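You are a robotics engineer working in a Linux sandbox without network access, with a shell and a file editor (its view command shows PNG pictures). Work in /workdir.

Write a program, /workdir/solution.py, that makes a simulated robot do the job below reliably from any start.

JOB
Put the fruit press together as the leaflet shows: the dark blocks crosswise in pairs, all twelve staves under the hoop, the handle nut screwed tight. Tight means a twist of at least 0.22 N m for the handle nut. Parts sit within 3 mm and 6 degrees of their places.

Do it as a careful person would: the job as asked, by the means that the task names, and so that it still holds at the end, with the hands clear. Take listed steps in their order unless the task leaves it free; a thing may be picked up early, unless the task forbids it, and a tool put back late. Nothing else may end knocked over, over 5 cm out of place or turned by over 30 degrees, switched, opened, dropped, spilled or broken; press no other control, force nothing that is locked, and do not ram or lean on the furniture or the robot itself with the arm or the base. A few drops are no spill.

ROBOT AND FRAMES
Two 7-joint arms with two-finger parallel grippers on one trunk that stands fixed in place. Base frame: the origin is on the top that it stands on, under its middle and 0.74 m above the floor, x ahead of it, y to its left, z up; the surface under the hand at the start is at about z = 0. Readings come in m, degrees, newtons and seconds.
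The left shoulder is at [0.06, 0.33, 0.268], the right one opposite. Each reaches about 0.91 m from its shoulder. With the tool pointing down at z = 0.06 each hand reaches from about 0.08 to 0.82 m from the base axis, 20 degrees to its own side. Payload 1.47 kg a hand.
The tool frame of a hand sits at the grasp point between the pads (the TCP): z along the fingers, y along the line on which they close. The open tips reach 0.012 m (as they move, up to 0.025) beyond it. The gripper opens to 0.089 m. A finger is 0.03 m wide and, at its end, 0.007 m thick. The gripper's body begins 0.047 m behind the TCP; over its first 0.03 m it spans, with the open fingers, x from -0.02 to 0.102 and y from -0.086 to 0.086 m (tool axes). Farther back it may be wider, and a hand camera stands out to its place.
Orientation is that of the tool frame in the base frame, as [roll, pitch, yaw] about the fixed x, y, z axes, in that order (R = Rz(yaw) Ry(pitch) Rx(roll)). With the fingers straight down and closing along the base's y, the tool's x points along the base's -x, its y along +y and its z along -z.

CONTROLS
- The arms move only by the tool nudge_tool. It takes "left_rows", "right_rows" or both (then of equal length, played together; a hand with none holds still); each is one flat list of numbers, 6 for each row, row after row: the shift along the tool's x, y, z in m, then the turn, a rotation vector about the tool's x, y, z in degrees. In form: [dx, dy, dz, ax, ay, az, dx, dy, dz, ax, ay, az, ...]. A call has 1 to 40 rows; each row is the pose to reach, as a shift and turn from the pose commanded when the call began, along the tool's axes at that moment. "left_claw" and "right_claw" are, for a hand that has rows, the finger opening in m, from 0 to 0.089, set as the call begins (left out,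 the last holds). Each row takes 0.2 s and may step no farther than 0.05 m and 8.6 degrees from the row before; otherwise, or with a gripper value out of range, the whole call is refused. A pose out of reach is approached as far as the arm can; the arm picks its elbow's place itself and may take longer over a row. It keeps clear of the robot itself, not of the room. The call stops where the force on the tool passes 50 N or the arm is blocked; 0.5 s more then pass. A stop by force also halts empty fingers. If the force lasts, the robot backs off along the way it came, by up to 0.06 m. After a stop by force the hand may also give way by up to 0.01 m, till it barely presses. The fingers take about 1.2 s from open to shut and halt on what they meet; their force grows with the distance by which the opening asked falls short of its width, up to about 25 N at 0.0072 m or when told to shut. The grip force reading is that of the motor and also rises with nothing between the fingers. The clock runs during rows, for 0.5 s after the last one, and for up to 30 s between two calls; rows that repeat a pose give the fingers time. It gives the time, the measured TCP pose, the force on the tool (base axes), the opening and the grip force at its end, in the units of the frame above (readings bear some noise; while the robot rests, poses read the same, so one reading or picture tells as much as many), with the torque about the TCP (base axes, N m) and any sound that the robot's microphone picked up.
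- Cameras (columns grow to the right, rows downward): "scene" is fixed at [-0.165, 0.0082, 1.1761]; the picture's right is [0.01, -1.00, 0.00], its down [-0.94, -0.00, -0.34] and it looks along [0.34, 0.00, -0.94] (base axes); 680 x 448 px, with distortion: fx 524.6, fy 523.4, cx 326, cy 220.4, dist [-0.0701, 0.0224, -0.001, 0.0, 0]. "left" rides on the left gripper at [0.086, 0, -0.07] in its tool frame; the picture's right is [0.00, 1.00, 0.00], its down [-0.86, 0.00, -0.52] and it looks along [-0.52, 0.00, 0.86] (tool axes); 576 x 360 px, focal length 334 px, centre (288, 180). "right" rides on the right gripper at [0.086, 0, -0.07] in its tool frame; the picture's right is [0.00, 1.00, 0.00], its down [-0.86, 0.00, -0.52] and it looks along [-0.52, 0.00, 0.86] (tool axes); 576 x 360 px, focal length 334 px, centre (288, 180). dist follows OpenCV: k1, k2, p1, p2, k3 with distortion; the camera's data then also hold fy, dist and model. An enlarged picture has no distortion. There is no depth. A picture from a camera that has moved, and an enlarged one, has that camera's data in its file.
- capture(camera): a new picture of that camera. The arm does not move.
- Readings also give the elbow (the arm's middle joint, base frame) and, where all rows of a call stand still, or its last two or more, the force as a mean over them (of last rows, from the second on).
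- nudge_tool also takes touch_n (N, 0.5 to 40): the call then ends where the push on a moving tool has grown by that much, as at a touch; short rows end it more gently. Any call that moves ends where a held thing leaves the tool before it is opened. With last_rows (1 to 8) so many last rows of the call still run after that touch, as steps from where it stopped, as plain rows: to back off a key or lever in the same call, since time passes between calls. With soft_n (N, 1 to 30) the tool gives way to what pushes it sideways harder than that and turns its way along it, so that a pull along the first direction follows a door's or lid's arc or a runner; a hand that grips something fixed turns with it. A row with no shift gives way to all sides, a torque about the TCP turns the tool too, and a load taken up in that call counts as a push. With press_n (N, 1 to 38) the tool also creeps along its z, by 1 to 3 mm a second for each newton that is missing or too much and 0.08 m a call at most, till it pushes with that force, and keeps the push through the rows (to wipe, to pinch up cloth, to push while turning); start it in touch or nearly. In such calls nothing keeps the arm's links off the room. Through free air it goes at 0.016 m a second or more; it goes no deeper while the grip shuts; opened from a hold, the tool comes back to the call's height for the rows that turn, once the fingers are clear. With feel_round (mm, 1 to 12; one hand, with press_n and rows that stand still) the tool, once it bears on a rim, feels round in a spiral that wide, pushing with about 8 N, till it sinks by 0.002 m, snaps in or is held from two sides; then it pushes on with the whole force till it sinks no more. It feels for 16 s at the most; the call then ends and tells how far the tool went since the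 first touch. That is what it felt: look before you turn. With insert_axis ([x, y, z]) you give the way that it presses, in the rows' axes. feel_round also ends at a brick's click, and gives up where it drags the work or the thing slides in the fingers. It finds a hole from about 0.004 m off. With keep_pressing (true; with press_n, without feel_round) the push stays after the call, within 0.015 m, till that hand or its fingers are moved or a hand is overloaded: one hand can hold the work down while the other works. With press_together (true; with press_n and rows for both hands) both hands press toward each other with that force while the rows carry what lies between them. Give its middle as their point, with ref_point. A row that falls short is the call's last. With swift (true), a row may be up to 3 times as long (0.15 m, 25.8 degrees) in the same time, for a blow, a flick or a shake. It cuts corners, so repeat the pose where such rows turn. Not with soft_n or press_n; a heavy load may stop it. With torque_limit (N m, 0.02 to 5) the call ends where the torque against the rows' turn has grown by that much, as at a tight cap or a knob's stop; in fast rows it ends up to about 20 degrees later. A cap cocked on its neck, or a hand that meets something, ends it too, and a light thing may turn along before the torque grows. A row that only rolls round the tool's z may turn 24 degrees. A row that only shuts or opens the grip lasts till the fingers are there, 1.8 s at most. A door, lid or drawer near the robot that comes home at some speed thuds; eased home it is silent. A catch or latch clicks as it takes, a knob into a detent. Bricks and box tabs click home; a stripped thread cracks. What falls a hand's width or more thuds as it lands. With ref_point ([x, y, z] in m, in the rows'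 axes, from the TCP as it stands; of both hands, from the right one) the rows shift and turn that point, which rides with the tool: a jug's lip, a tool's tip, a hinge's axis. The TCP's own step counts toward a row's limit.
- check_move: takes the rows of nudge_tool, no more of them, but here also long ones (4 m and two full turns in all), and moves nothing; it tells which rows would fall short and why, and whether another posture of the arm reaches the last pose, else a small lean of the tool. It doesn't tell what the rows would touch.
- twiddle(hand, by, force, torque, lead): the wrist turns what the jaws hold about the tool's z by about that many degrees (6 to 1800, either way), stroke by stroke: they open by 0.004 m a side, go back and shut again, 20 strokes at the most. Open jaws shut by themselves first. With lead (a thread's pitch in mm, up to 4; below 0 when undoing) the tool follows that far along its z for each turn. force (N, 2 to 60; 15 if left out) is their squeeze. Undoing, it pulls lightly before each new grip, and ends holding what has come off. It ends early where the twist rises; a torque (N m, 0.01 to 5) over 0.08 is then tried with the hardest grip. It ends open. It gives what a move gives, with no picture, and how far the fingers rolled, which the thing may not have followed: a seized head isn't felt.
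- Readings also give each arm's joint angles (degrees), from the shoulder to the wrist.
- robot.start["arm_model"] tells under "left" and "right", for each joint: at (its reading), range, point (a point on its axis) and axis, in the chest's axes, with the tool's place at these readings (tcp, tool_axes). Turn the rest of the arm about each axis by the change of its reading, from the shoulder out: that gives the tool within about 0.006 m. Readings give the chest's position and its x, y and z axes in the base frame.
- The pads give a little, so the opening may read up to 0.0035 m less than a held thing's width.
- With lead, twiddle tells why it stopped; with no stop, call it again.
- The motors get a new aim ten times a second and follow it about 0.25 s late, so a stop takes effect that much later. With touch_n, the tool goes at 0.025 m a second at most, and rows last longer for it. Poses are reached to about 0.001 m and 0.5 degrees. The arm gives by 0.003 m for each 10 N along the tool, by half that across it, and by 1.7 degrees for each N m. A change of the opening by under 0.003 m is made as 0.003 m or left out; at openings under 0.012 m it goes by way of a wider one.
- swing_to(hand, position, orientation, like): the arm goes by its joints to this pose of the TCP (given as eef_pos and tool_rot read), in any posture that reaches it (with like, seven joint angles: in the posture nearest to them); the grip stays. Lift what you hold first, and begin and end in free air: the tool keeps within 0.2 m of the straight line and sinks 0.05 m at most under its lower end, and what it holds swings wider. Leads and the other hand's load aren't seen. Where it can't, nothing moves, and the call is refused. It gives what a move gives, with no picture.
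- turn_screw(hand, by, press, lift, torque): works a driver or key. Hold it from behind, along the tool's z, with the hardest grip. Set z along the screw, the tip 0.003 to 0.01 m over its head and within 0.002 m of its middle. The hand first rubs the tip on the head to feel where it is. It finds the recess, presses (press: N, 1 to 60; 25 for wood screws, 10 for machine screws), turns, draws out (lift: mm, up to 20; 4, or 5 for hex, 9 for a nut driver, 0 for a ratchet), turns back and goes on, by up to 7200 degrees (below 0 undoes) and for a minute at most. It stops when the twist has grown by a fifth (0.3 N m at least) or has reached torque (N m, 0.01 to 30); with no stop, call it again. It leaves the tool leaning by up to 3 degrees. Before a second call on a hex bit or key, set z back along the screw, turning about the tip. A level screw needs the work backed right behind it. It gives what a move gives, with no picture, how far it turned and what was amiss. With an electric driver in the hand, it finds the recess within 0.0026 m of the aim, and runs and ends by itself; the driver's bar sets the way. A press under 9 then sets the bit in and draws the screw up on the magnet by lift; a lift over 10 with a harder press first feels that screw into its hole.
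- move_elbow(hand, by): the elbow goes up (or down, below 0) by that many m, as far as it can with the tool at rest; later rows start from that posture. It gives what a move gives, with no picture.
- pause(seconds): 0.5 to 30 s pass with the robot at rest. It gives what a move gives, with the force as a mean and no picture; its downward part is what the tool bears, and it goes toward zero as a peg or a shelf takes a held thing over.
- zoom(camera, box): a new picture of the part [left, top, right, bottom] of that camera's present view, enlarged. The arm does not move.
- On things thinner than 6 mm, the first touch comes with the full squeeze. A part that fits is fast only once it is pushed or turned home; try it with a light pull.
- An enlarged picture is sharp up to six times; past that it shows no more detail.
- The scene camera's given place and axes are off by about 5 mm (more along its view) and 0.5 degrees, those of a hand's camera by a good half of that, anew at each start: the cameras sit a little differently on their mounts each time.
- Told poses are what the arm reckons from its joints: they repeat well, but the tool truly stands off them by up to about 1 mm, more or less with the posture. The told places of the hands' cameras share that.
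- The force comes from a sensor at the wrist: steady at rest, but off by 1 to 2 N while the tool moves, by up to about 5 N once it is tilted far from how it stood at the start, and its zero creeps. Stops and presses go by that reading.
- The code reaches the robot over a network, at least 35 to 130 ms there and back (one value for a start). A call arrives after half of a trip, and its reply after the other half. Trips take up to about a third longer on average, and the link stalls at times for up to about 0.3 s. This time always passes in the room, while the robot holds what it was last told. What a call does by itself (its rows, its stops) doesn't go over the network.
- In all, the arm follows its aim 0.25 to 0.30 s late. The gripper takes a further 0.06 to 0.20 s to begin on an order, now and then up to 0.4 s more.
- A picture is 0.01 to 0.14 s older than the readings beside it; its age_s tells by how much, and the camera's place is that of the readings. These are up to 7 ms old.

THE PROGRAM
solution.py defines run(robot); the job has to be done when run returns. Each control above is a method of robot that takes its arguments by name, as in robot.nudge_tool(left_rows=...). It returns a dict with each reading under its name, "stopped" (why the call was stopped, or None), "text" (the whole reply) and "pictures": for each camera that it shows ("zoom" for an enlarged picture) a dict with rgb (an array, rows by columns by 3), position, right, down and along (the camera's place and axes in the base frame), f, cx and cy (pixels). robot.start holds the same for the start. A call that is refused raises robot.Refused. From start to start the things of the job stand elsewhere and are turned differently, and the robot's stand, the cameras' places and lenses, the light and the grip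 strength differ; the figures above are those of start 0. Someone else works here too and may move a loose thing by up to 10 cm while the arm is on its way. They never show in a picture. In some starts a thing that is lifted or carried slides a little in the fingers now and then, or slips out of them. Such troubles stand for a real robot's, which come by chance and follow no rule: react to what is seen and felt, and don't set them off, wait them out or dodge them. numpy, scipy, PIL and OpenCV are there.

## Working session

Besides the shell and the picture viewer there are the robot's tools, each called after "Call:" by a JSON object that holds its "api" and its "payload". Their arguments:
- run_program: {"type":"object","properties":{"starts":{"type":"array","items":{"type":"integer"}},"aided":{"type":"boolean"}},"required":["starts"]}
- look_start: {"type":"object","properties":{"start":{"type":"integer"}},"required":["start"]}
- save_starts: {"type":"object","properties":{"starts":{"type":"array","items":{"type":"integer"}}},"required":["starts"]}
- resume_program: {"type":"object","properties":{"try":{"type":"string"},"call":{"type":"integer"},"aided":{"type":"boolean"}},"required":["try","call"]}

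Start 0 reads:
clock: 0.0
left_eef_pos: [0.3906, 0.0195, 0.4126]
left_tool_rot: [-180.0, -0.1, 179.8]
left_contact_force: [0.0, 0.0, 0.0]
left_torque: [0.0, 0.0, 0.0]
left_opening: 0.0887
left_grasp_force: 0.1
left_joint angles: [41.3, -2.4, 1.9, 89.2, 0.1, 93.3, -137.0]
left_elbow: [0.0891, 0.3022, 0.563]
right_eef_pos: [0.3941, -0.3471, 0.3242]
right_tool_rot: [-179.9, 0.0, 179.9]
right_contact_force: [0.0, 0.0, 0.0]
right_torque: [0.0, 0.0, 0.0]
right_opening: 0.0887
right_grasp_force: 0.0
right_joint angles: [-55.0, -38.4, 37.4, 126.6, 22.1, 85.9, 154.3]
right_elbow: [0.001, -0.189, 0.5239]
chest position: [-0.0001, 0.0001, 0.268]
chest axes: [[1.0, 0.0, 0.0], [0.0, 1.0, 0.0], [0.0, 0.0, 1.0]]
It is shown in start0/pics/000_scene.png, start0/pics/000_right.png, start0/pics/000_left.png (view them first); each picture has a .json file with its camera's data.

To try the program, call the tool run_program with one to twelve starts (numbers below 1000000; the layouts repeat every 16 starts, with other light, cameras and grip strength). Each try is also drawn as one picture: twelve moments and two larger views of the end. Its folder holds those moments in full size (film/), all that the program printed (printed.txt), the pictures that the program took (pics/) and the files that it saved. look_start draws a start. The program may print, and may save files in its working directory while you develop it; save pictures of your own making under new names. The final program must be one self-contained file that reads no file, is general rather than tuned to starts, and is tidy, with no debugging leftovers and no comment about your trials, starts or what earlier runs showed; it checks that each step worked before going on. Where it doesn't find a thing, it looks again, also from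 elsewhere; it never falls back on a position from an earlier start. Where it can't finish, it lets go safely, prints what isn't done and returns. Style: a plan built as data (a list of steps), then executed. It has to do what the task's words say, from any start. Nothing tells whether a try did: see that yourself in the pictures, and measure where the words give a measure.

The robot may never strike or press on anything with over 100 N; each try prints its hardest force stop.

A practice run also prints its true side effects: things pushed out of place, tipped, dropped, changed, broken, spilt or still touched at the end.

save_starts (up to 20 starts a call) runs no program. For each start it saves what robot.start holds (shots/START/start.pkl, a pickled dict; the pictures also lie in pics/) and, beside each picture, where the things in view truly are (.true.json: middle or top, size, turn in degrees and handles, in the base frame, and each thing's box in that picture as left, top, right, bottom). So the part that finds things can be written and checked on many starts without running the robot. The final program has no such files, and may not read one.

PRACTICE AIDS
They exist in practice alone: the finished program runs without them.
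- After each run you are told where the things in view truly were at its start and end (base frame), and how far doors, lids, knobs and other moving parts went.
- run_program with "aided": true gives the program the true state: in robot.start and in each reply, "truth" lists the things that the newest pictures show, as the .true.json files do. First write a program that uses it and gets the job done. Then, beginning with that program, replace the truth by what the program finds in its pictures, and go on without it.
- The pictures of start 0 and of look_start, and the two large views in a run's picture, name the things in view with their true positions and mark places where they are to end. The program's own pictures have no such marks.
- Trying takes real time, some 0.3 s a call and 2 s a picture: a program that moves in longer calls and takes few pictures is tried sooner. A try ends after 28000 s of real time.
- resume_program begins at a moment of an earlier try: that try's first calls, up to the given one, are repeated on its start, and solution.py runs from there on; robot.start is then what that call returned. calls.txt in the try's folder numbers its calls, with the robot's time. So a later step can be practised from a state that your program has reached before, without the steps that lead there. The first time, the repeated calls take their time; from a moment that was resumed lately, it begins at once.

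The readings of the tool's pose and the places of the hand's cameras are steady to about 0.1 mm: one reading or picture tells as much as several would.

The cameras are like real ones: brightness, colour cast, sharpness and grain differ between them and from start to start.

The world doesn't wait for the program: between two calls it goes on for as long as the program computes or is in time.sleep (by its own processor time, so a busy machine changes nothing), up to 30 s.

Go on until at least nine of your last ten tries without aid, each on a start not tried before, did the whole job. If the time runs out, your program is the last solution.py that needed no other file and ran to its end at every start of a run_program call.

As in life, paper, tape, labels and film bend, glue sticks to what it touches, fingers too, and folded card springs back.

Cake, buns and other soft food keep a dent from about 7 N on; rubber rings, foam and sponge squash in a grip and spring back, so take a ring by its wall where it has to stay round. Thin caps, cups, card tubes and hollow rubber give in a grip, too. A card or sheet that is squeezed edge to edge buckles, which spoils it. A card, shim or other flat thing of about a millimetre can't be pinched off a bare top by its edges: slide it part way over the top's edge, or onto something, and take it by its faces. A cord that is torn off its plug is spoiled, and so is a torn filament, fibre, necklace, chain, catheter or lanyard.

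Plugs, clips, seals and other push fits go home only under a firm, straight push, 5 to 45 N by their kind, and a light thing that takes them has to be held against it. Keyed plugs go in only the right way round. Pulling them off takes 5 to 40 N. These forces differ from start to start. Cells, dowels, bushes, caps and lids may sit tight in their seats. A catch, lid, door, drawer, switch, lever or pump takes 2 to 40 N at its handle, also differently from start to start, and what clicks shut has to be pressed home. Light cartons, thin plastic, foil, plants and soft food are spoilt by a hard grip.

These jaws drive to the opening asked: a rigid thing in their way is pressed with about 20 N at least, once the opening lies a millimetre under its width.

```bash
cd /workdir; ls -laR . | head -50; nproc; free -g; python3 -c "import cv2, numpy, scipy; print(cv2.__version__, numpy.__version__, scipy.__version__)"; cat start0/pics/*.json
```

```text
.:
total 16
drwxr-xr-x  4 agent agent 4096 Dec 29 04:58 .
drwxr-xr-x 22 root  root  4096 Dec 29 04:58 ..
drwxr-xr-x  2 agent agent 4096 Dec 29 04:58 pics
drwxr-xr-x  3 agent agent 4096 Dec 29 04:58 start0

./pics:
total 8
drwxr-xr-x 2 agent agent 4096 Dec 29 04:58 .
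drwxr-xr-x 4 agent agent 4096 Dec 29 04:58 ..

./start0:
total 12
drwxr-xr-x 3 agent agent 4096 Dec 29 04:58 .
drwxr-xr-x 4 agent agent 4096 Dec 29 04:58 ..
drwxr-xr-x 2 agent agent 4096 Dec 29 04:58 pics

./start0/pics:
total 988
drwxr-xr-x 2 agent agent   4096 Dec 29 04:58 .
drwxr-xr-x 3 agent agent   4096 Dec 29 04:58 ..
-rw-r--r-- 1 agent agent    196 Jan  1  1970 000_left.json
-rw-r--r-- 1 agent agent 301757 Jan  1  1970 000_left.png
-rw-r--r-- 1 agent agent    198 Jan  1  1970 000_right.json
-rw-r--r-- 1 agent agent 300227 Jan  1  1970 000_right.png
-rw-r--r-- 1 agent agent    269 Jan  1  1970 000_scene.json
-rw-r--r-- 1 agent agent 381815 Jan  1  1970 000_scene.png
2
               total        used        free      shared  buff/cache   available
Mem:               3           0           3           0           0           3
Swap:              0           0           0
4.12.0 2.3.5 1.16.1
{"position": [0.3045, 0.0195, 0.4823], "right": [0.0026, 1.0, 0.0008], "down": [0.8565, -0.0027, 0.5161], "along": [0.5161, -0.0006, -0.8565], "f": 333.5, "cx": 288.0, "cy": 180.0, "age_s": 0.037}{"position": [0.3081, -0.3465, 0.3951], "right": [0.0016, 1.0, -0.0016], "down": [0.8556, -0.0005, 0.5178], "along": [0.5178, -0.0022, -0.8556], "f": 333.5, "cx": 288.0, "cy": 180.0, "age_s": 0.041}{"position": [-0.165, 0.0082, 1.1761], "right": [0.0051, -1.0, 0.0], "down": [-0.9409, -0.0048, -0.3387], "along": [0.3387, 0.0017, -0.9409], "f": 524.6, "cx": 326.0, "cy": 220.4, "fy": 523.4, "dist": [-0.0701, 0.0224, -0.001, 0.0, 0], "model": "radial", "age_s": 0.08}
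```

View /workdir/start0/pics/000_scene.png

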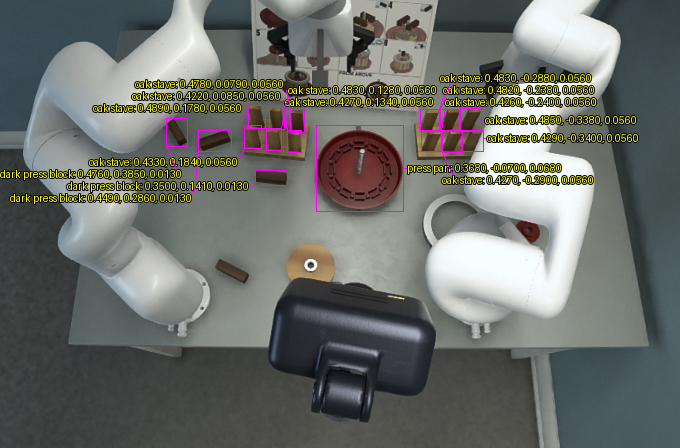

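View /workdir/start0/pics/000_right.png

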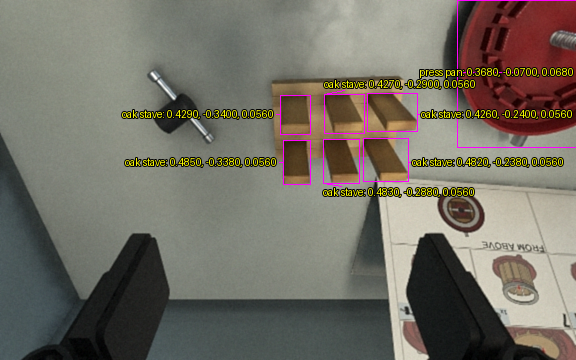

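View /workdir/start0/pics/000_left.png

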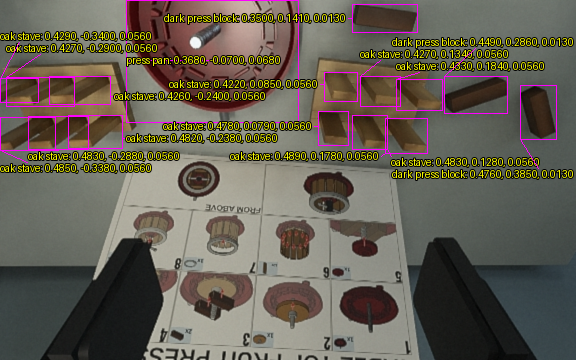

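Call:
{"api": "save_starts", "payload": {"starts": [0,1,2,3,4,5,6,7,8,9,10,11,12,13,14,15]}}

```text
shots/0: start.pkl, pics/000_scene.true.json, pics/000_right.true.json, pics/000_left.true.json
shots/1: start.pkl, pics/000_scene.true.json, pics/000_right.true.json, pics/000_left.true.json
shots/2: start.pkl, pics/000_scene.true.json, pics/000_right.true.json, pics/000_left.true.json
shots/3: start.pkl, pics/000_scene.true.json, pics/000_right.true.json, pics/000_left.true.json
shots/4: start.pkl, pics/000_scene.true.json, pics/000_right.true.json, pics/000_left.true.json
shots/5: start.pkl, pics/000_scene.true.json, pics/000_right.true.json, pics/000_left.true.json
shots/6: start.pkl, pics/000_scene.true.json, pics/000_right.true.json, pics/000_left.true.json
shots/7: start.pkl, pics/000_scene.true.json, pics/000_right.true.json, pics/000_left.true.json
shots/8: start.pkl, pics/000_scene.true.json, pics/000_right.true.json, pics/000_left.true.json
shots/9: start.pkl, pics/000_scene.true.json, pics/000_right.true.json, pics/000_left.true.json
shots/10: start.pkl, pics/000_scene.true.json, pics/000_right.true.json, pics/000_left.true.json
shots/11: start.pkl, pics/000_scene.true.json, pics/000_right.true.json, pics/000_left.true.json
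shots/12: start.pkl, pics/000_scene.true.json, pics/000_right.true.json, pics/000_left.true.json
shots/13: start.pkl, pics/000_scene.true.json, pics/000_right.true.json, pics/000_left.true.json
shots/14: start.pkl, pics/000_scene.true.json, pics/000_right.true.json, pics/000_left.true.json
shots/15: start.pkl, pics/000_scene.true.json, pics/000_right.true.json, pics/000_left.true.json
```

Call:
{"api": "look_start", "payload": {"start": 1}}

```text
clock: 0.0
left_eef_pos: [0.4912, 0.0549, 0.3509]
left_tool_rot: [-180.0, 0.0, -180.0]
left_contact_force: [0.0, 0.0, 0.0]
left_torque: [0.0, 0.0, 0.0]
left_opening: 0.0887
left_grasp_force: 0.0
left_joint angles: [8.7, 7.6, 26.1, 88.5, -3.3, 84.7, -145.1]
left_elbow: [0.1411, 0.294, 0.5519]
right_eef_pos: [0.373, -0.2742, 0.3195]
right_tool_rot: [-179.9, 0.1, 180.0]
right_contact_force: [0.0, 0.0, 0.0]
right_torque: [0.0, 0.0, 0.0]
right_opening: 0.0887
right_grasp_force: 0.1
right_joint angles: [71.4, -47.2, -40.7, 128.9, -28.7, 90.4, -139.1]
right_elbow: [0.0321, -0.519, 0.496]
chest position: [-0.0, -0.0002, 0.2681]
chest axes: [[1.0, -0.0002, 0.0], [0.0002, 1.0, 0.0], [0.0, 0.0, 1.0]]
pictures: runs/002_start1/pics/000_scene.png, runs/002_start1/pics/000_right.png, runs/002_start1/pics/000_left.png
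```

```bash
cd /workdir; ls shots/0 shots/0/pics; for f in shots/0/pics/*.true.json; do echo $f; cat $f; echo; done; python3 -c "
import pickle
s=pickle.load(open('shots/0/start.pkl','rb'))
for k,v in s.items():
    if k!='pictures': print(k, repr(v))
print({k:list(v.keys()) for k,v in s['pictures'].items()})
"
```

```text
shots/0:
pics
start.pkl

shots/0/pics:
000_left.json
000_left.png
000_left.true.json
000_right.json
000_right.png
000_right.true.json
000_scene.json
000_scene.png
000_scene.true.json
shots/0/pics/000_left.true.json
{"time_s": 0.0, "things": [{"name": "press pan", "centre": [0.368, -0.07, 0.068], "size": [0.206, 0.223, 0.135], "yaw": -90.0, "tilt": 0, "foot_top_z": [0.0, 0.135], "box": [126, 0, 298, 122]}, {"name": "oak stave", "centre": [0.433, 0.184, 0.056], "size": [0.01, 0.028, 0.1], "yaw": -6.0, "tilt": 0, "foot_top_z": [0.006, 0.106], "box": [396, 79, 442, 110]}, {"name": "oak stave", "centre": [0.427, 0.134, 0.056], "size": [0.01, 0.028, 0.1], "yaw": -6.0, "tilt": 0, "foot_top_z": [0.006, 0.106], "box": [360, 76, 400, 106]}, {"name": "oak stave", "centre": [0.422, 0.085, 0.056], "size": [0.01, 0.028, 0.1], "yaw": -6.0, "tilt": 0, "foot_top_z": [0.006, 0.106], "box": [324, 72, 357, 101]}, {"name": "oak stave", "centre": [0.489, 0.178, 0.056], "size": [0.01, 0.028, 0.1], "yaw": -6.0, "tilt": 0, "foot_top_z": [0.006, 0.106], "box": [385, 118, 427, 153]}, {"name": "oak stave", "centre": [0.483, 0.128, 0.056], "size": [0.01, 0.028, 0.1], "yaw": -6.0, "tilt": 0, "foot_top_z": [0.006, 0.106], "box": [352, 115, 387, 149]}, {"name": "oak stave", "centre": [0.478, 0.079, 0.056], "size": [0.01, 0.028, 0.1], "yaw": -6.0, "tilt": 0, "foot_top_z": [0.006, 0.106], "box": [318, 111, 348, 145]}, {"name": "oak stave", "centre": [0.426, -0.24, 0.056], "size": [0.01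, 0.028, 0.1], "yaw": 2.0, "tilt": 0, "foot_top_z": [0.006, 0.106], "box": [49, 76, 110, 104]}, {"name": "oak stave", "centre": [0.427, -0.29, 0.056], "size": [0.01, 0.028, 0.1], "yaw": 2.0, "tilt": 0, "foot_top_z": [0.006, 0.106], "box": [6, 77, 74, 106]}, {"name": "oak stave", "centre": [0.429, -0.34, 0.056], "size": [0.01, 0.028, 0.1], "yaw": 2.0, "tilt": 0, "foot_top_z": [0.006, 0.106], "box": [0, 78, 38, 102]}, {"name": "oak stave", "centre": [0.482, -0.238, 0.056], "size": [0.01, 0.028, 0.1], "yaw": 2.0, "tilt": 0, "foot_top_z": [0.006, 0.106], "box": [68, 115, 122, 148]}, {"name": "oak stave", "centre": [0.483, -0.288, 0.056], "size": [0.01, 0.028, 0.1], "yaw": 2.0, "tilt": 0, "foot_top_z": [0.006, 0.106], "box": [28, 116, 88, 149]}, {"name": "oak stave", "centre": [0.485, -0.338, 0.056], "size": [0.01, 0.028, 0.1], "yaw": 2.0, "tilt": 0, "foot_top_z": [0.006, 0.106], "box": [0, 117, 55, 150]}, {"name": "dark press block", "centre": [0.476, 0.385, 0.013], "size": [0.074, 0.022, 0.026], "yaw": -148.0, "tilt": 0, "foot_top_z": [0.0, 0.026], "box": [520, 85, 556, 139]}, {"name": "dark press block", "centre": [0.35, 0.141, 0.013], "size": [0.074, 0.022, 0.026], "yaw": -97.0, "tilt": 0, "foot_top_z": [0.0, 0.026], "box": [352, 4, 417, 32]}, {"name": "dark press block", "centre": [0.449, 0.286, 0.013], "size": [0.074, 0.022, 0.026], "yaw": 111.0, "tilt": 0, "foot_top_z": [0.0, 0.026], "box": [444, 76, 507, 113]}]}
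shots/0/pics/000_right.true.json
{"time_s": 0.0, "things": [{"name": "press pan", "centre": [0.368, -0.07, 0.068], "size": [0.206, 0.223, 0.135], "yaw": -90.0, "tilt": 0, "foot_top_z": [0.0, 0.135], "box": [457, 0, 576, 147]}, {"name": "oak stave", "centre": [0.433, 0.184, 0.056], "size": [0.01, 0.028, 0.1], "yaw": -6.0, "tilt": 0, "foot_top_z": [0.006, 0.106]}, {"name": "oak stave", "centre": [0.427, 0.134, 0.056], "size": [0.01, 0.028, 0.1], "yaw": -6.0, "tilt": 0, "foot_top_z": [0.006, 0.106]}, {"name": "oak stave", "centre": [0.422, 0.085, 0.056], "size": [0.01, 0.028, 0.1], "yaw": -6.0, "tilt": 0, "foot_top_z": [0.006, 0.106]}, {"name": "oak stave", "centre": [0.489, 0.178, 0.056], "size": [0.01, 0.028, 0.1], "yaw": -6.0, "tilt": 0, "foot_top_z": [0.006, 0.106]}, {"name": "oak stave", "centre": [0.483, 0.128, 0.056], "size": [0.01, 0.028, 0.1], "yaw": -6.0, "tilt": 0, "foot_top_z": [0.006, 0.106]}, {"name": "oak stave", "centre": [0.478, 0.079, 0.056], "size": [0.01, 0.028, 0.1], "yaw": -6.0, "tilt": 0, "foot_top_z": [0.006, 0.106]}, {"name": "oak stave", "centre": [0.426, -0.24, 0.056], "size": [0.01, 0.028, 0.1], "yaw": 2.0, "tilt": 0, "foot_top_z": [0.006, 0.106], "box": [367, 93, 417, 131]}, {"name": "oak stave", "centre": [0.427, -0.29, 0.056], "size": [0.01, 0.028, 0.1], "yaw": 2.0, "tilt": 0, "foot_top_z": [0.006, 0.106], "box": [324, 94, 364, 133]}, {"name": "oak stave", "centre": [0.429, -0.34, 0.056], "size": [0.01, 0.028, 0.1], "yaw": 2.0, "tilt": 0, "foot_top_z": [0.006, 0.106], "box": [280, 95, 310, 134]}, {"name": "oak stave", "centre": [0.482, -0.238, 0.056], "size": [0.01, 0.028, 0.1], "yaw": 2.0, "tilt": 0, "foot_top_z": [0.006, 0.106], "box": [363, 138, 408, 181]}, {"name": "oak stave", "centre": [0.483, -0.288, 0.056], "size": [0.01, 0.028, 0.1],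 "yaw": 2.0, "tilt": 0, "foot_top_z": [0.006, 0.106], "box": [323, 139, 359, 183]}, {"name": "oak stave", "centre": [0.485, -0.338, 0.056], "size": [0.01, 0.028, 0.1], "yaw": 2.0, "tilt": 0, "foot_top_z": [0.006, 0.106], "box": [283, 140, 310, 184]}, {"name": "dark press block", "centre": [0.476, 0.385, 0.013], "size": [0.074, 0.022, 0.026], "yaw": -148.0, "tilt": 0, "foot_top_z": [0.0, 0.026]}, {"name": "dark press block", "centre": [0.35, 0.141, 0.013], "size": [0.074, 0.022, 0.026], "yaw": -97.0, "tilt": 0, "foot_top_z": [0.0, 0.026]}, {"name": "dark press block", "centre": [0.449, 0.286, 0.013], "size": [0.074, 0.022, 0.026], "yaw": 111.0, "tilt": 0, "foot_top_z": [0.0, 0.026]}]}
shots/0/pics/000_scene.true.json
{"time_s": 0.0, "things": [{"name": "press pan", "centre": [0.368, -0.07, 0.068], "size": [0.206, 0.223, 0.135], "yaw": -90.0, "tilt": 0, "foot_top_z": [0.0, 0.135], "box": [316, 125, 403, 211]}, {"name": "oak stave", "centre": [0.433, 0.184, 0.056], "size": [0.01, 0.028, 0.1], "yaw": -6.0, "tilt": 0, "foot_top_z": [0.006, 0.106], "box": [244, 125, 261, 148]}, {"name": "oak stave", "centre": [0.427, 0.134, 0.056], "size": [0.01, 0.028, 0.1], "yaw": -6.0, "tilt": 0, "foot_top_z": [0.006, 0.106], "box": [266, 128, 281, 150]}, {"name": "oak stave", "centre": [0.422, 0.085, 0.056], "size": [0.01, 0.028, 0.1], "yaw": -6.0, "tilt": 0, "foot_top_z": [0.006, 0.106], "box": [287, 130, 301, 152]}, {"name": "oak stave", "centre": [0.489, 0.178, 0.056], "size": [0.01, 0.028, 0.1], "yaw": -6.0, "tilt": 0, "foot_top_z": [0.006, 0.106], "box": [248, 105, 265, 128]}, {"name": "oak stave", "centre": [0.483, 0.128, 0.056], "size": [0.01, 0.028, 0.1], "yaw": -6.0, "tilt": 0, "foot_top_z": [0.006, 0.106], "box": [269, 107, 284, 129]}, {"name": "oak stave", "centre": [0.478, 0.079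, 0.056], "size": [0.01, 0.028, 0.1], "yaw": -6.0, "tilt": 0, "foot_top_z": [0.006, 0.106], "box": [290, 109, 304, 132]}, {"name": "oak stave", "centre": [0.426, -0.24, 0.056], "size": [0.01, 0.028, 0.1], "yaw": 2.0, "tilt": 0, "foot_top_z": [0.006, 0.106], "box": [421, 130, 441, 151]}, {"name": "oak stave", "centre": [0.427, -0.29, 0.056], "size": [0.01, 0.028, 0.1], "yaw": 2.0, "tilt": 0, "foot_top_z": [0.006, 0.106], "box": [442, 130, 462, 152]}, {"name": "oak stave", "centre": [0.429, -0.34, 0.056], "size": [0.01, 0.028, 0.1], "yaw": 2.0, "tilt": 0, "foot_top_z": [0.006, 0.106], "box": [462, 130, 483, 151]}, {"name": "oak stave", "centre": [0.482, -0.238, 0.056], "size": [0.01, 0.028, 0.1], "yaw": 2.0, "tilt": 0, "foot_top_z": [0.006, 0.106], "box": [420, 109, 439, 131]}, {"name": "oak stave", "centre": [0.483, -0.288, 0.056], "size": [0.01, 0.028, 0.1], "yaw": 2.0, "tilt": 0, "foot_top_z": [0.006, 0.106], "box": [440, 109, 460, 131]}, {"name": "oak stave", "centre": [0.485, -0.338, 0.056], "size": [0.01, 0.028, 0.1], "yaw": 2.0, "tilt": 0, "foot_top_z": [0.006, 0.106], "box": [459, 108, 481, 131]}, {"name": "dark press block", "centre": [0.476, 0.385, 0.013], "size": [0.074, 0.022, 0.026], "yaw": -148.0, "tilt": 0, "foot_top_z": [0.0, 0.026], "box": [166, 118, 187, 146]}, {"name": "dark press block", "centre": [0.35, 0.141, 0.013], "size": [0.074, 0.022, 0.026], "yaw": -97.0, "tilt": 0, "foot_top_z": [0.0, 0.026], "box": [255, 170, 287, 185]}, {"name": "dark press block", "centre": [0.449, 0.286, 0.013], "size": [0.074, 0.022, 0.026], "yaw": 111.0, "tilt": 0, "foot_top_z": [0.0, 0.026], "box": [198, 130, 231, 151]}]}
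stopped None
text 'clock: 0.0\nleft_eef_pos: [0.3906, 0.0195, 0.4126]\nleft_tool_rot: [-180.0, -0.1, 179.8]\nleft_contact_force: [0.0, 0.0, 0.0]\nleft_torque: [0.0, 0.0, 0.0]\nleft_opening: 0.0887\nleft_grasp_force: 0.1\nleft_joint angles: [41.3, -2.4, 1.9, 89.2, 0.1, 93.3, -137.0]\nleft_elbow: [0.0891, 0.3022, 0.563]\nright_eef_pos: [0.3941, -0.3471, 0.3242]\nright_tool_rot: [-179.9, 0.0, 179.9]\nright_contact_force: [0.0, 0.0, 0.0]\nright_torque: [0.0, 0.0, 0.0]\nright_opening: 0.0887\nright_grasp_force: 0.0\nright_joint angles: [-55.0, -38.4, 37.4, 126.6, 22.1, 85.9, 154.3]\nright_elbow: [0.001, -0.189, 0.5239]\nchest position: [-0.0001, 0.0001, 0.268]\nchest axes: [[1.0, 0.0, 0.0], [0.0, 1.0, 0.0], [0.0, 0.0, 1.0]]'
clock 0.0
left_eef_pos [0.3906, 0.0195, 0.4126]
left_tool_rot [-180.0, -0.1, 179.8]
left_contact_force [0.0, 0.0, 0.0]
left_torque [0.0, 0.0, 0.0]
left_opening 0.0887
left_grasp_force 0.1
left_joint angles [41.3, -2.4, 1.9, 89.2, 0.1, 93.3, -137.0]
left_elbow [0.0891, 0.3022, 0.563]
right_eef_pos [0.3941, -0.3471, 0.3242]
right_tool_rot [-179.9, 0.0, 179.9]
right_contact_force [0.0, 0.0, 0.0]
right_torque [0.0, 0.0, 0.0]
right_opening 0.0887
right_grasp_force 0.0
right_joint angles [-55.0, -38.4, 37.4, 126.6, 22.1, 85.9, 154.3]
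right_elbow [0.001, -0.189, 0.5239]
chest position [-0.0001, 0.0001, 0.268]
chest axes [[1.0, 0.0, 0.0], [0.0, 1.0, 0.0], [0.0, 0.0, 1.0]]
arm_model {'left': {'at': [41.26, -2.38, 1.85, 89.18, 0.13, 93.27, -137.04], 'range': [[-175.0, 175.0], [-116.0, 118.0], [-175.0, 175.0], [-3.0, 181.0], [-175.0, 175.0], [-95.0, 178.0], [-175.0, 175.0]], 'point': [[0.06, 0.33, 0.0], [0.06, 0.33, 0.0], [0.0508, 0.338, 0.2928], [0.0891, 0.3022, 0.295], [0.3355, 0.0713, 0.3915], [0.3355, 0.0713, 0.3915], [0.3909, 0.0194, 0.2944]], 'axis': [[0.0, 0.0, -1.0], [0.6595, 0.7517, 0.0], [0.0312, -0.0274, -0.9991], [0.6834, 0.73, 0.0013], [-0.7288, 0.6824, -0.0558], [0.6835, 0.7299, -0.0008], [0.0015, -0.0003, 1.0]], 'slides': [False, False, False, False, False, False, False], 'tcp': [0.3906, 0.0194, 0.1446], 'tool_axes': [[-1.0, 0.0028, 0.0015], [0.0028, 1.0, 0.0003], [-0.0015, 0.0003, -1.0]]}, 'right': {'at': [-55.04, -38.38, 37.4, 126.55, 22.11, 85.88, 154.34], 'range': [[-175.0, 175.0], [-116.0, 118.0], [-175.0, 175.0], [-3.0, 181.0], [-175.0, 175.0], [-95.0, 178.0], [-175.0, 175.0]], 'point': [[0.06, -0.33, 0.0], [0.06, -0.33, 0.0], [-0.0442, -0.1809, 0.2297], [0.0006, -0.1894, 0.2556], [0.3256, -0.3137, 0.303], [0.3256, -0.3137, 0.303], [0.3941, -0.3469, 0.2061]], 'axis': [[0.0, 0.0, 1.0], [0.8196, 0.5729, 0.0], [-0.3557, 0.5089, 0.7839], [0.3782, 0.8454, -0.3771], [0.8984, -0.4335, -0.0707], [0.4345, 0.9007, -0.0018], [0.0003, -0.0021, -1.0]], 'slides': [False, False, False, False, False, False, False], 'tcp': [0.3942, -0.3472, 0.0563], 'tool_axes': [[-1.0, 0.0015, -0.0003], [0.0015, 1.0, -0.0021], [0.0003, -0.0021, -1.0]]}}
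{'scene': ['position', 'right', 'down', 'along', 'f', 'cx', 'cy', 'fy', 'dist', 'model', 'age_s', 'rgb'], 'right': ['position', 'right', 'down', 'along', 'f', 'cx', 'cy', 'age_s', 'rgb'], 'left': ['position', 'right', 'down', 'along', 'f', 'cx', 'cy', 'age_s', 'rgb']}
```

```bash
cd /workdir; mkdir -p tmp; python3 -c "
import cv2, numpy as np
for g in range(4):
    ims=[cv2.imread(f'shots/{i}/pics/000_scene.png') for i in range(4*g,4*g+4)]
    cv2.imwrite(f'tmp/m{g}.png', np.vstack([np.hstack(ims[:2]),np.hstack(ims[2:])]))
"
```

```text
(no output)
```

View /workdir/tmp/m0.png

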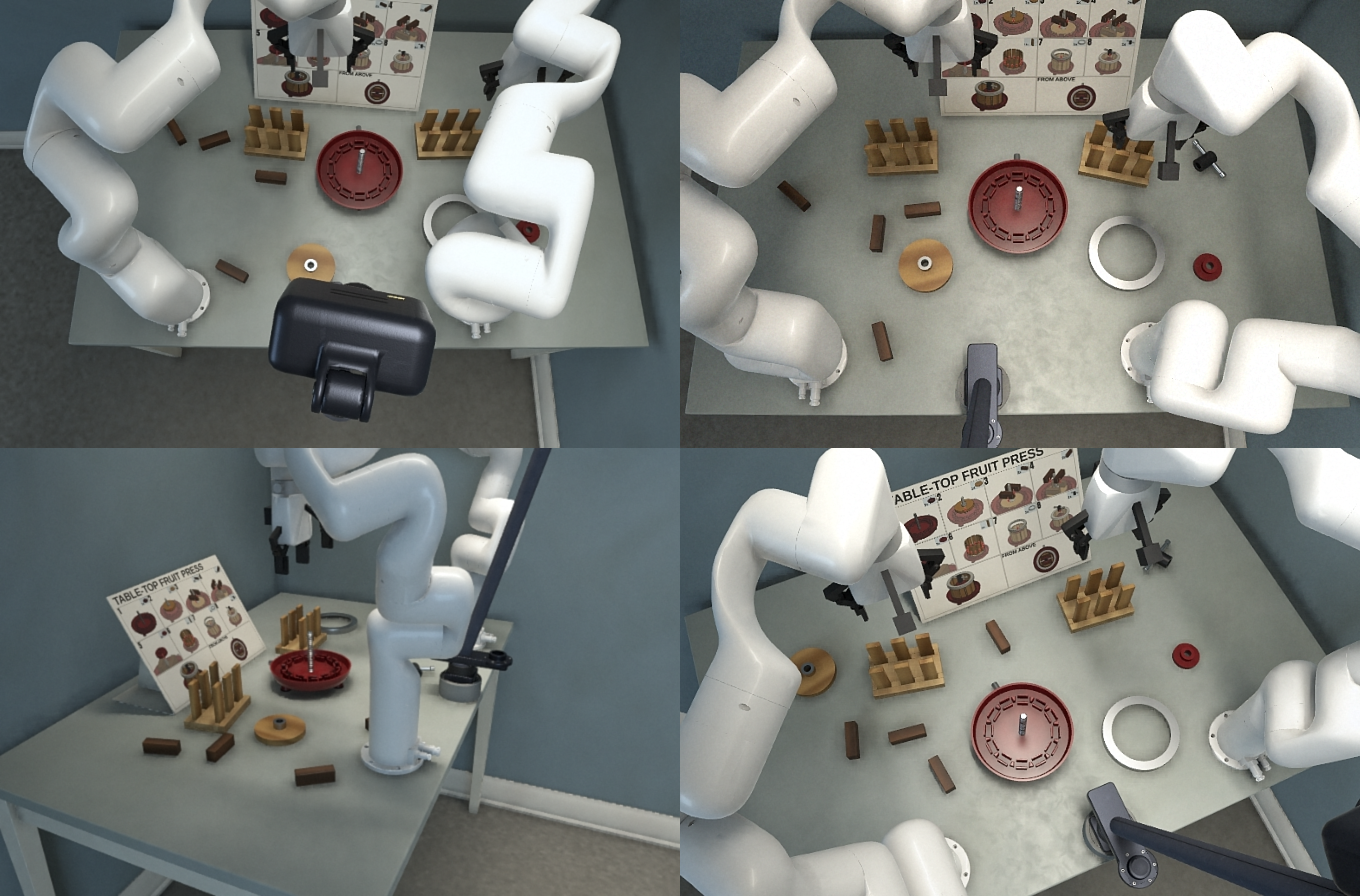

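View /workdir/tmp/m1.png

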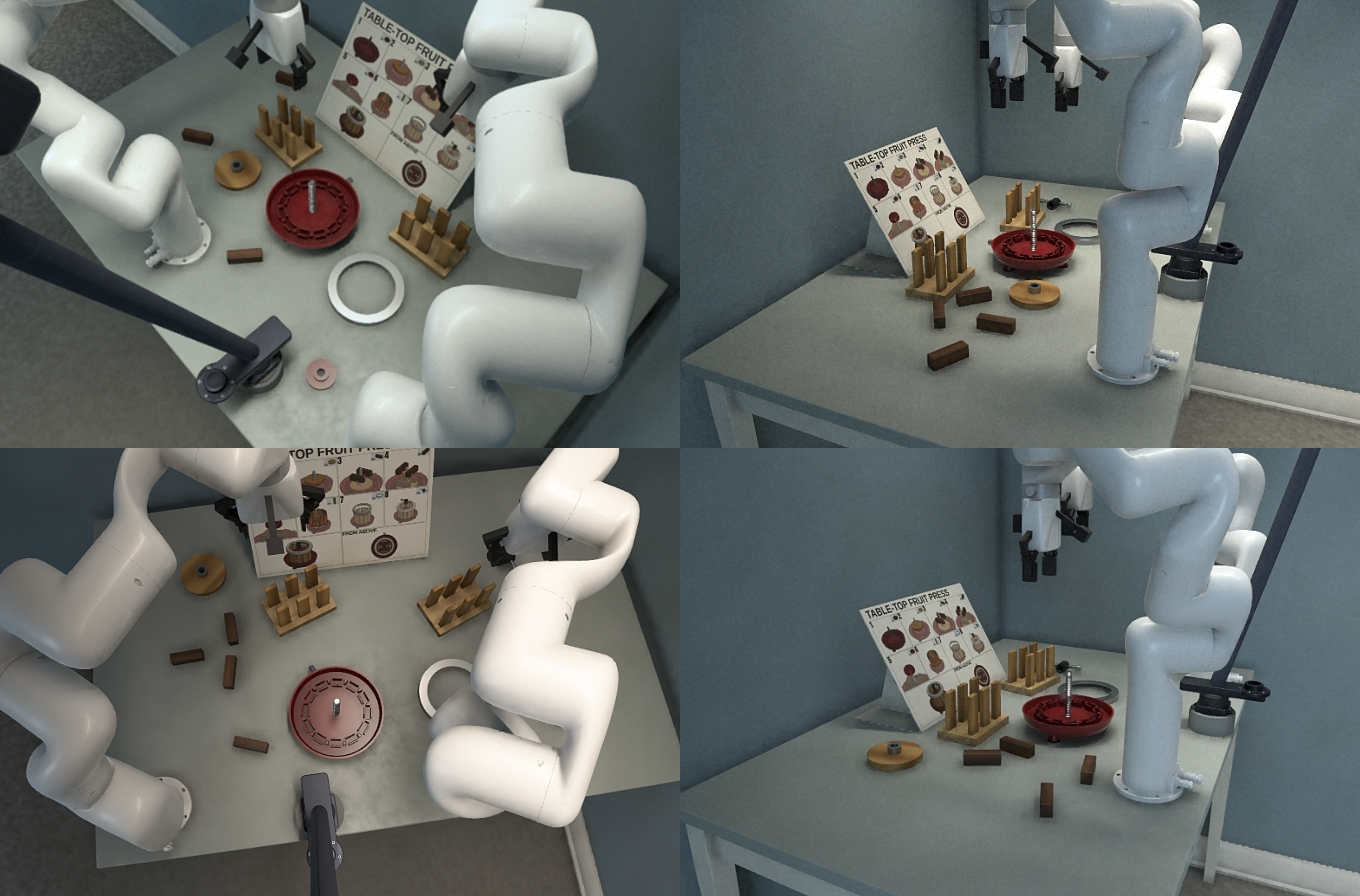

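View /workdir/tmp/m2.png

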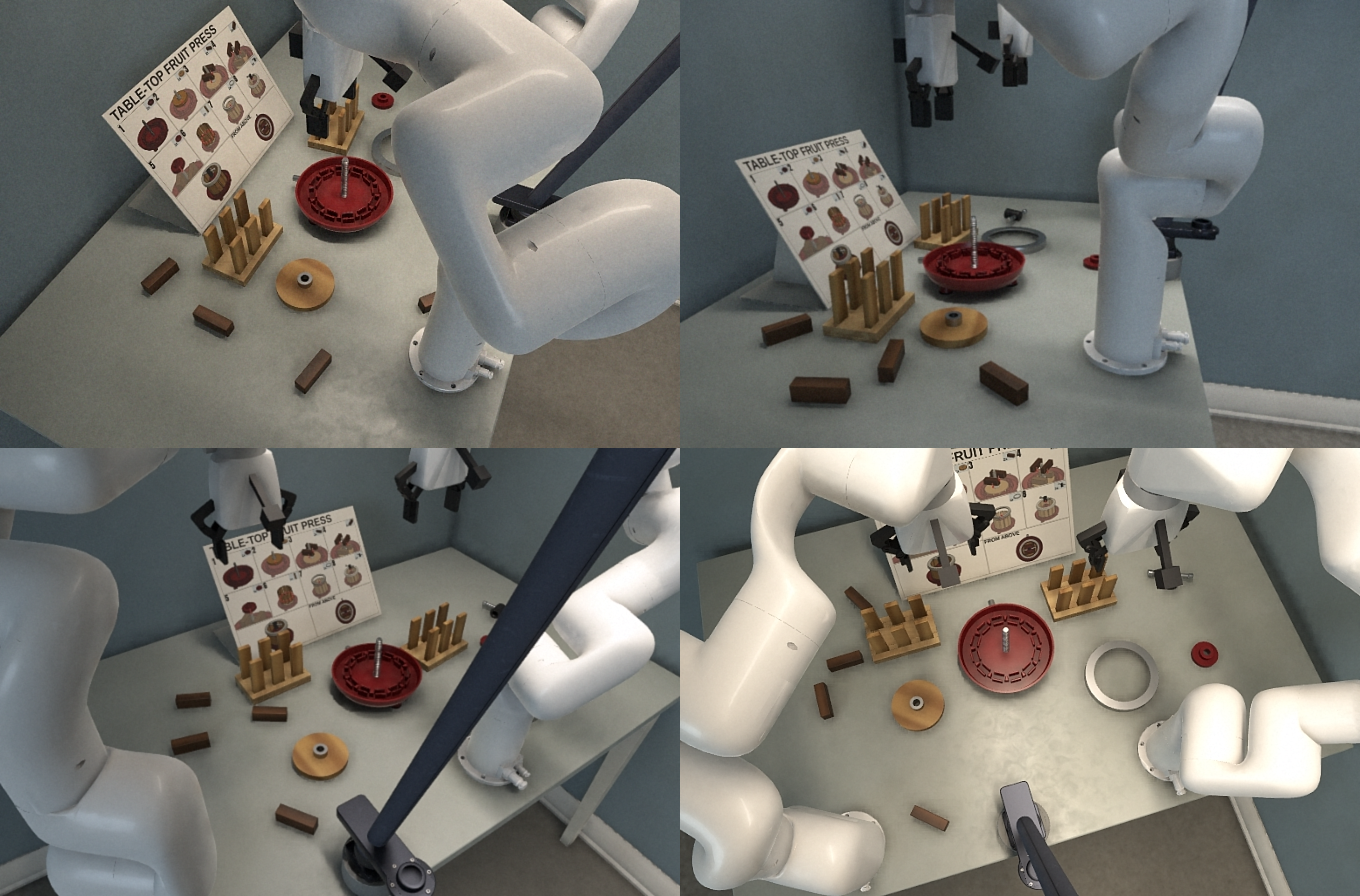

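View /workdir/tmp/m3.png

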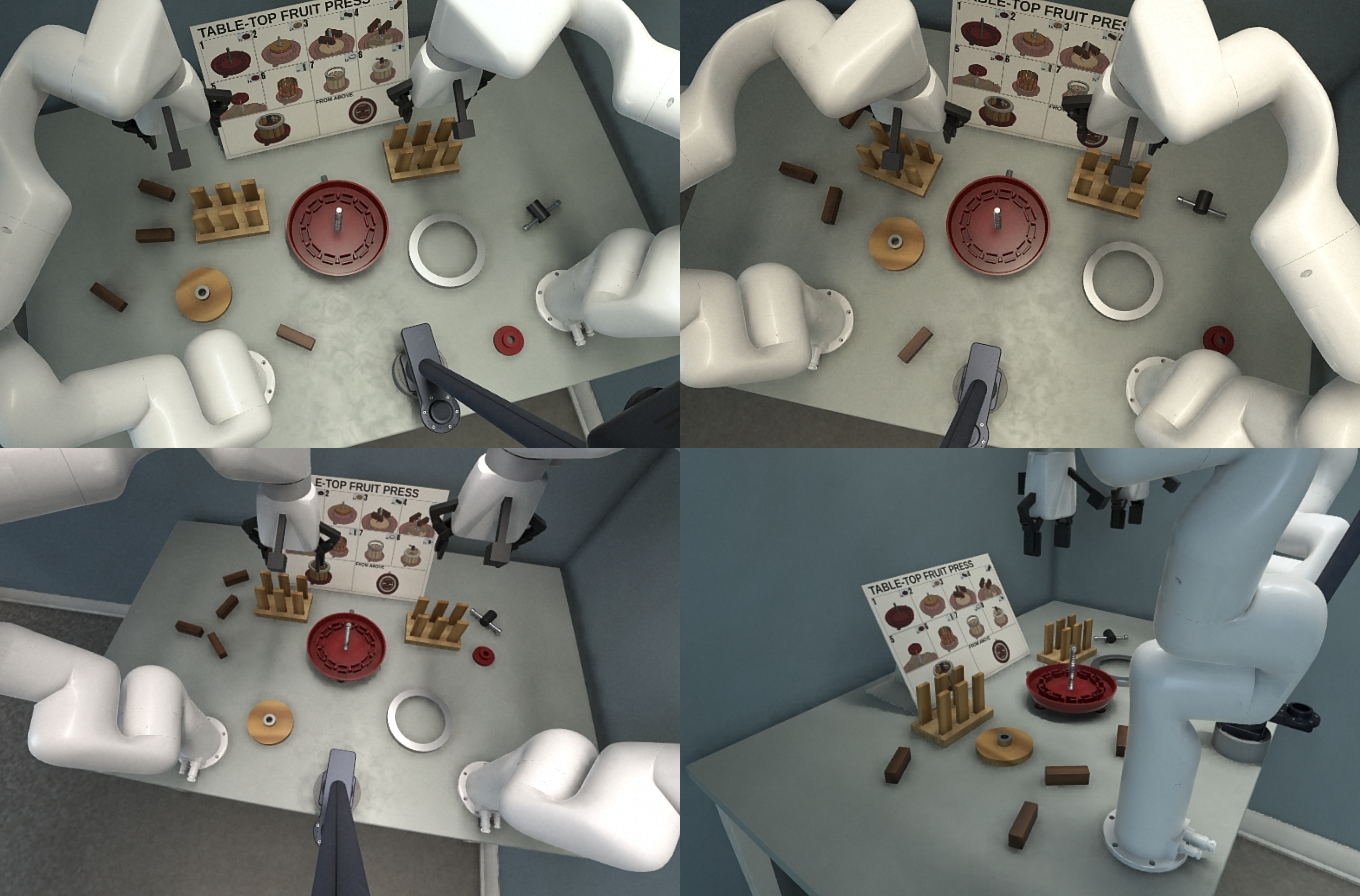

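```bash
cd /workdir; python3 -c "
import json,pickle,glob
for i in range(16):
    s=pickle.load(open(f'shots/{i}/start.pkl','rb'))
    t=json.load(open(f'shots/{i}/pics/000_scene.true.json'))['things']
    print(i,'L',s['left_eef_pos'],s['left_joint angles'],'R',s['right_eef_pos'],s['right_joint angles'],s['chest position'], s['pictures']['scene']['position'], s['pictures']['left']['f'],s['pictures']['right']['f'])
    st=[x for x in t if x['name']=='oak stave']
    print('    ',[(x['name'][:10],x['centre'][:2],x['yaw']) for x in t if x['name']!='oak stave'], len(st))
names={}
for f in glob.glob('shots/*/pics/*.true.json'):
    for x in json.load(open(f))['things']:
        names.setdefault(x['name'],set()).add((tuple(x['size']),tuple(x['foot_top_z']),tuple(k for k in x if k not in ('name','centre','size','yaw','tilt','foot_top_z','box'))))
for k,v in names.items(): print(k,v)
"
```

```text
0 L [0.3906, 0.0195, 0.4126] [41.3, -2.4, 1.9, 89.2, 0.1, 93.3, -137.0] R [0.3941, -0.3471, 0.3242] [-55.0, -38.4, 37.4, 126.6, 22.1, 85.9, 154.3] [-0.0001, 0.0001, 0.268] [-0.165   0.0082  1.1761] 333.5 333.5
     [('press pan', [0.368, -0.07], -90.0), ('dark press', [0.476, 0.385], -148.0), ('dark press', [0.35, 0.141], -97.0), ('dark press', [0.449, 0.286], 111.0)] 12
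1 L [0.4912, 0.0549, 0.3509] [8.7, 7.6, 26.1, 88.5, -3.3, 84.7, -145.1] R [0.373, -0.2742, 0.3195] [71.4, -47.2, -40.7, 128.9, -28.7, 90.4, -139.1] [-0.0, -0.0002, 0.2681] [-0.0421 -0.0294  1.1641] 333.5 333.5
     [('press pan', [0.368, -0.07], -90.0), ('dark press', [0.362, 0.129], 96.0), ('dark press', [0.089, 0.198], -163.0), ('dark press', [0.311, 0.22], -3.0)] 12
2 L [0.3493, 0.177, 0.3304] [69.4, -35.7, -30.0, 126.9, -17.0, 85.1, -134.3] R [0.3749, -0.1116, 0.3227] [54.1, -19.6, -16.2, 120.3, -5.4, 78.5, -140.2] [-0.0, 0.0, 0.2681] [-0.2346  1.276   0.6451] 333.5 333.5
     [('press pan', [0.368, 0.08], -90.0), ('dark press', [0.166, 0.464], -145.0), ('dark press', [0.496, 0.498], 16.0), ('dark press', [0.384, 0.452], 91.0)] 12
3 L [0.4049, 0.2248, 0.4054] [87.5, -36.8, -45.4, 106.8, -25.8, 99.9, -136.3] R [0.3744, -0.1159, 0.4099] [55.7, -17.7, -17.0, 104.1, -5.1, 92.9, -140.7] [-0.0, -0.0, 0.2683] [-0.0552  0.2374  1.1538] 333.5 333.5
     [('press pan', [0.25, 0.079], -84.0), ('dark press', [0.465, 0.038], 6.0), ('dark press', [0.332, 0.292], 83.0), ('dark press', [0.228, 0.256], 8.0)] 12
4 L [0.3521, 0.3014, 0.3328] [54.8, -45.8, -31.7, 130.5, -22.4, 90.6, -148.8] R [0.4611, -0.0402, 0.3628] [24.6, 3.9, 11.8, 90.4, -0.8, 85.9, -143.5] [0.0001, -0.0001, 0.2679] [-0.1141 -0.3034  1.0323] 333.5 333.5
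     [('press pan', [0.318, 0.18], -90.0), ('dark press', [0.133, 0.201], -38.0), ('dark press', [0.257, 0.539], -58.0), ('dark press', [0.55, 0.531], -68.0)] 12
5 L [0.3854, 0.0699, 0.4081] [43.4, -10.1, -4.2, 98.0, -0.7, 92.0, -140.8] R [0.3659, -0.2831, 0.3445] [71.5, -48.5, -38.9, 125.6, -28.2, 95.1, -139.4] [0.0, 0.0, 0.268] [-0.0947  1.2021  0.5898] 333.5 333.5
     [('press pan', [0.368, -0.02], -90.0), ('dark press', [0.347, 0.439], 61.0), ('dark press', [0.313, 0.307], -176.0), ('dark press', [0.434, 0.315], 121.0)] 12
6 L [0.4628, 0.0063, 0.3825] [31.5, 9.3, 8.3, 80.3, -1.3, 90.5, -140.3] R [0.3801, -0.4152, 0.3261] [-56.7, -35.0, 30.6, 127.2, 17.1, 84.1, 147.3] [-0.0, 0.0002, 0.2677] [-0.029  -0.0217  1.1225] 333.5 333.5
     [('press pan', [0.213, -0.062], -70.0), ('dark press', [0.336, 0.159], -11.0), ('dark press', [0.441, 0.147], -177.0), ('dark press', [0.165, 0.128], -110.0)] 12
7 L [0.3503, 0.1753, 0.3505] [62.5, -32.7, -24.7, 123.4, -13.0, 86.9, -138.0] R [0.3787, -0.0994, 0.4219] [48.2, -13.8, -10.1, 99.2, -2.4, 94.5, -141.7] [0.0001, -0.0001, 0.2681] [-0.1425  1.2708  0.5162] 333.5 333.5
     [('press pan', [0.29, 0.138], 179.0), ('dark press', [0.17, 0.34], -76.0), ('dark press', [0.373, 0.386], 27.0), ('dark press', [0.196, 0.477], 113.0)] 12
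8 L [0.3306, 0.2098, 0.3613] [58.8, -39.0, -22.8, 125.6, -14.1, 91.2, -139.5] R [0.3819, -0.0873, 0.385] [43.4, -13.7, -5.4, 105.4, -1.3, 88.2, -141.8] [0.0001, 0.0, 0.268] [0.0863 0.7563 0.8359] 333.5 333.5
     [('press pan', [0.368, 0.08], -90.0), ('dark press', [0.456, 0.441], 177.0), ('dark press', [0.104, 0.229], 48.0), ('dark press', [0.601, 0.404], 78.0)] 12
9 L [0.3826, 0.2599, 0.3404] [81.9, -48.8, -43.9, 123.2, -31.7, 95.3, -133.7] R [0.3175, -0.0452, 0.3871] [42.2, -17.2, 4.6, 108.3, 1.3, 88.9, -133.4] [-0.0001, 0.0001, 0.2683] [0.0707 1.0126 0.421 ] 333.5 333.5
     [('press pan', [0.368, 0.13], -90.0), ('dark press', [0.587, 0.416], -124.0), ('dark press', [0.385, 0.452], 103.0), ('dark press', [0.445, 0.541], 12.0)] 12
10 L [0.3915, -0.0114, 0.4028] [38.5, 1.5, 7.5, 86.4, -0.2, 92.1, -134.0] R [0.3218, -0.3329, 0.4227] [68.9, -53.3, -31.4, 115.0, -26.8, 111.6, -141.7] [-0.0, -0.0, 0.2681] [-0.2858  0.2612  0.751 ] 333.5 333.5
     [('press pan', [0.368, -0.27], -90.0), ('dark press', [0.404, 0.159], -103.0), ('dark press', [0.394, -0.015], 56.0), ('dark press', [0.14, 0.061], 34.0)] 12
11 L [0.3914, 0.0209, 0.4138] [27.4, -2.6, 15.0, 89.0, 0.7, 93.4, -137.6] R [0.3086, -0.2417, 0.4213] [63.0, -43.1, -23.0, 116.5, -16.1, 103.8, -138.1] [-0.0001, -0.0001, 0.2679] [-0.0415  0.0423  1.0907] 333.5 333.5
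     [('press pan', [0.368, -0.07], -90.0), ('dark press', [0.363, 0.332], 2.0), ('dark press', [0.066, 0.172], -131.0), ('dark press', [0.439, 0.271], -88.0)] 12
12 L [0.4087, 0.3051, 0.3625] [80.1, -47.1, -47.1, 116.0, -32.9, 98.6, -141.6] R [0.3804, -0.0931, 0.323] [48.4, -16.0, -10.3, 117.5, -2.9, 78.2, -140.9] [0.0001, 0.0001, 0.268] [-0.0579  0.1997  1.1452] 333.5 333.5
     [('press pan', [0.318, 0.08], -90.0), ('dark press', [0.119, 0.212], -128.0), ('dark press', [0.491, 0.429], -124.0), ('dark press', [0.392, 0.446], 79.0)] 12
13 L [0.3581, 0.159, 0.3335] [62.9, -29.7, -25.1, 124.4, -12.2, 83.1, -137.7] R [0.3673, -0.1362, 0.4032] [58.1, -21.9, -19.5, 108.3, -7.1, 92.4, -140.4] [-0.0001, -0.0, 0.2679] [ 0.     -0.0511  1.1551] 333.5 333.5
     [('press pan', [0.318, 0.03], -90.0), ('dark press', [0.506, 0.388], 160.0), ('dark press', [0.052, 0.138], -29.0), ('dark press', [0.291, 0.374], 1.0)] 12
14 L [0.3627, 0.1471, 0.3176] [71.0, -29.7, -31.0, 125.5, -15.1, 80.8, -134.2] R [0.3595, -0.1557, 0.3891] [56.4, -25.9, -19.1, 113.6, -8.2, 91.0, -141.0] [0.0001, 0.0002, 0.2679] [-0.0954  0.0109  0.7858] 333.5 333.5
     [('press pan', [0.368, 0.03], -90.0), ('dark press', [0.319, 0.372], -137.0), ('dark press', [0.557, 0.39], -56.0), ('dark press', [0.448, 0.383], -21.0)] 12
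15 L [0.3609, 0.152, 0.3692] [65.7, -27.8, -25.9, 116.9, -11.7, 88.5, -137.1] R [0.353, -0.1703, 0.3789] [64.2, -30.8, -25.0, 117.3, -12.5, 91.1, -137.8] [-0.0, -0.0001, 0.268] [-0.0669  0.8473  0.5125] 333.5 333.5
     [('press pan', [0.368, 0.03], -90.0), ('dark press', [0.221, 0.286], 39.0), ('dark press', [0.214, 0.424], 106.0), ('dark press', [0.187, 0.13], 113.0)] 12
press pan {((0.206, 0.223, 0.135), (0.0, 0.135), ())}
oak stave {((0.01, 0.028, 0.1), (0.006, 0.106), ())}
dark press block {((0.074, 0.022, 0.026), (0.0, 0.026), ())}
```

```bash
cd /workdir; cat > solution.py <<'EOF'
import numpy as np, cv2
def run(robot):
    print(robot.start.get('truth'))
    def z(name, cam, box):
        r = robot.zoom(camera=cam, box=box)
        p = r['pictures']['zoom']
        print(name, p['rgb'].shape, {k:v for k,v in p.items() if k!='rgb'}, r['text'])
        cv2.imwrite(name+'.png', p['rgb'][:,:,::-1])
    z('all','scene',[180,0,430,165])
    z('a','scene',[190,20,310,100])
    z('b','scene',[300,0,420,80])
    z('c','scene',[200,80,320,160])
    z('d','scene',[300,55,420,135])
    z('pan','scene',[275,165,400,285])
    z('nut','scene',[505,185,585,245])
    z('col','scene',[470,315,550,365])
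    z('plate','scene',[160,260,250,330])
    z('hoop','scene',[390,205,510,295])
    z('rack','scene',[175,170,285,250])
EOF
```

```text
(no output)
```

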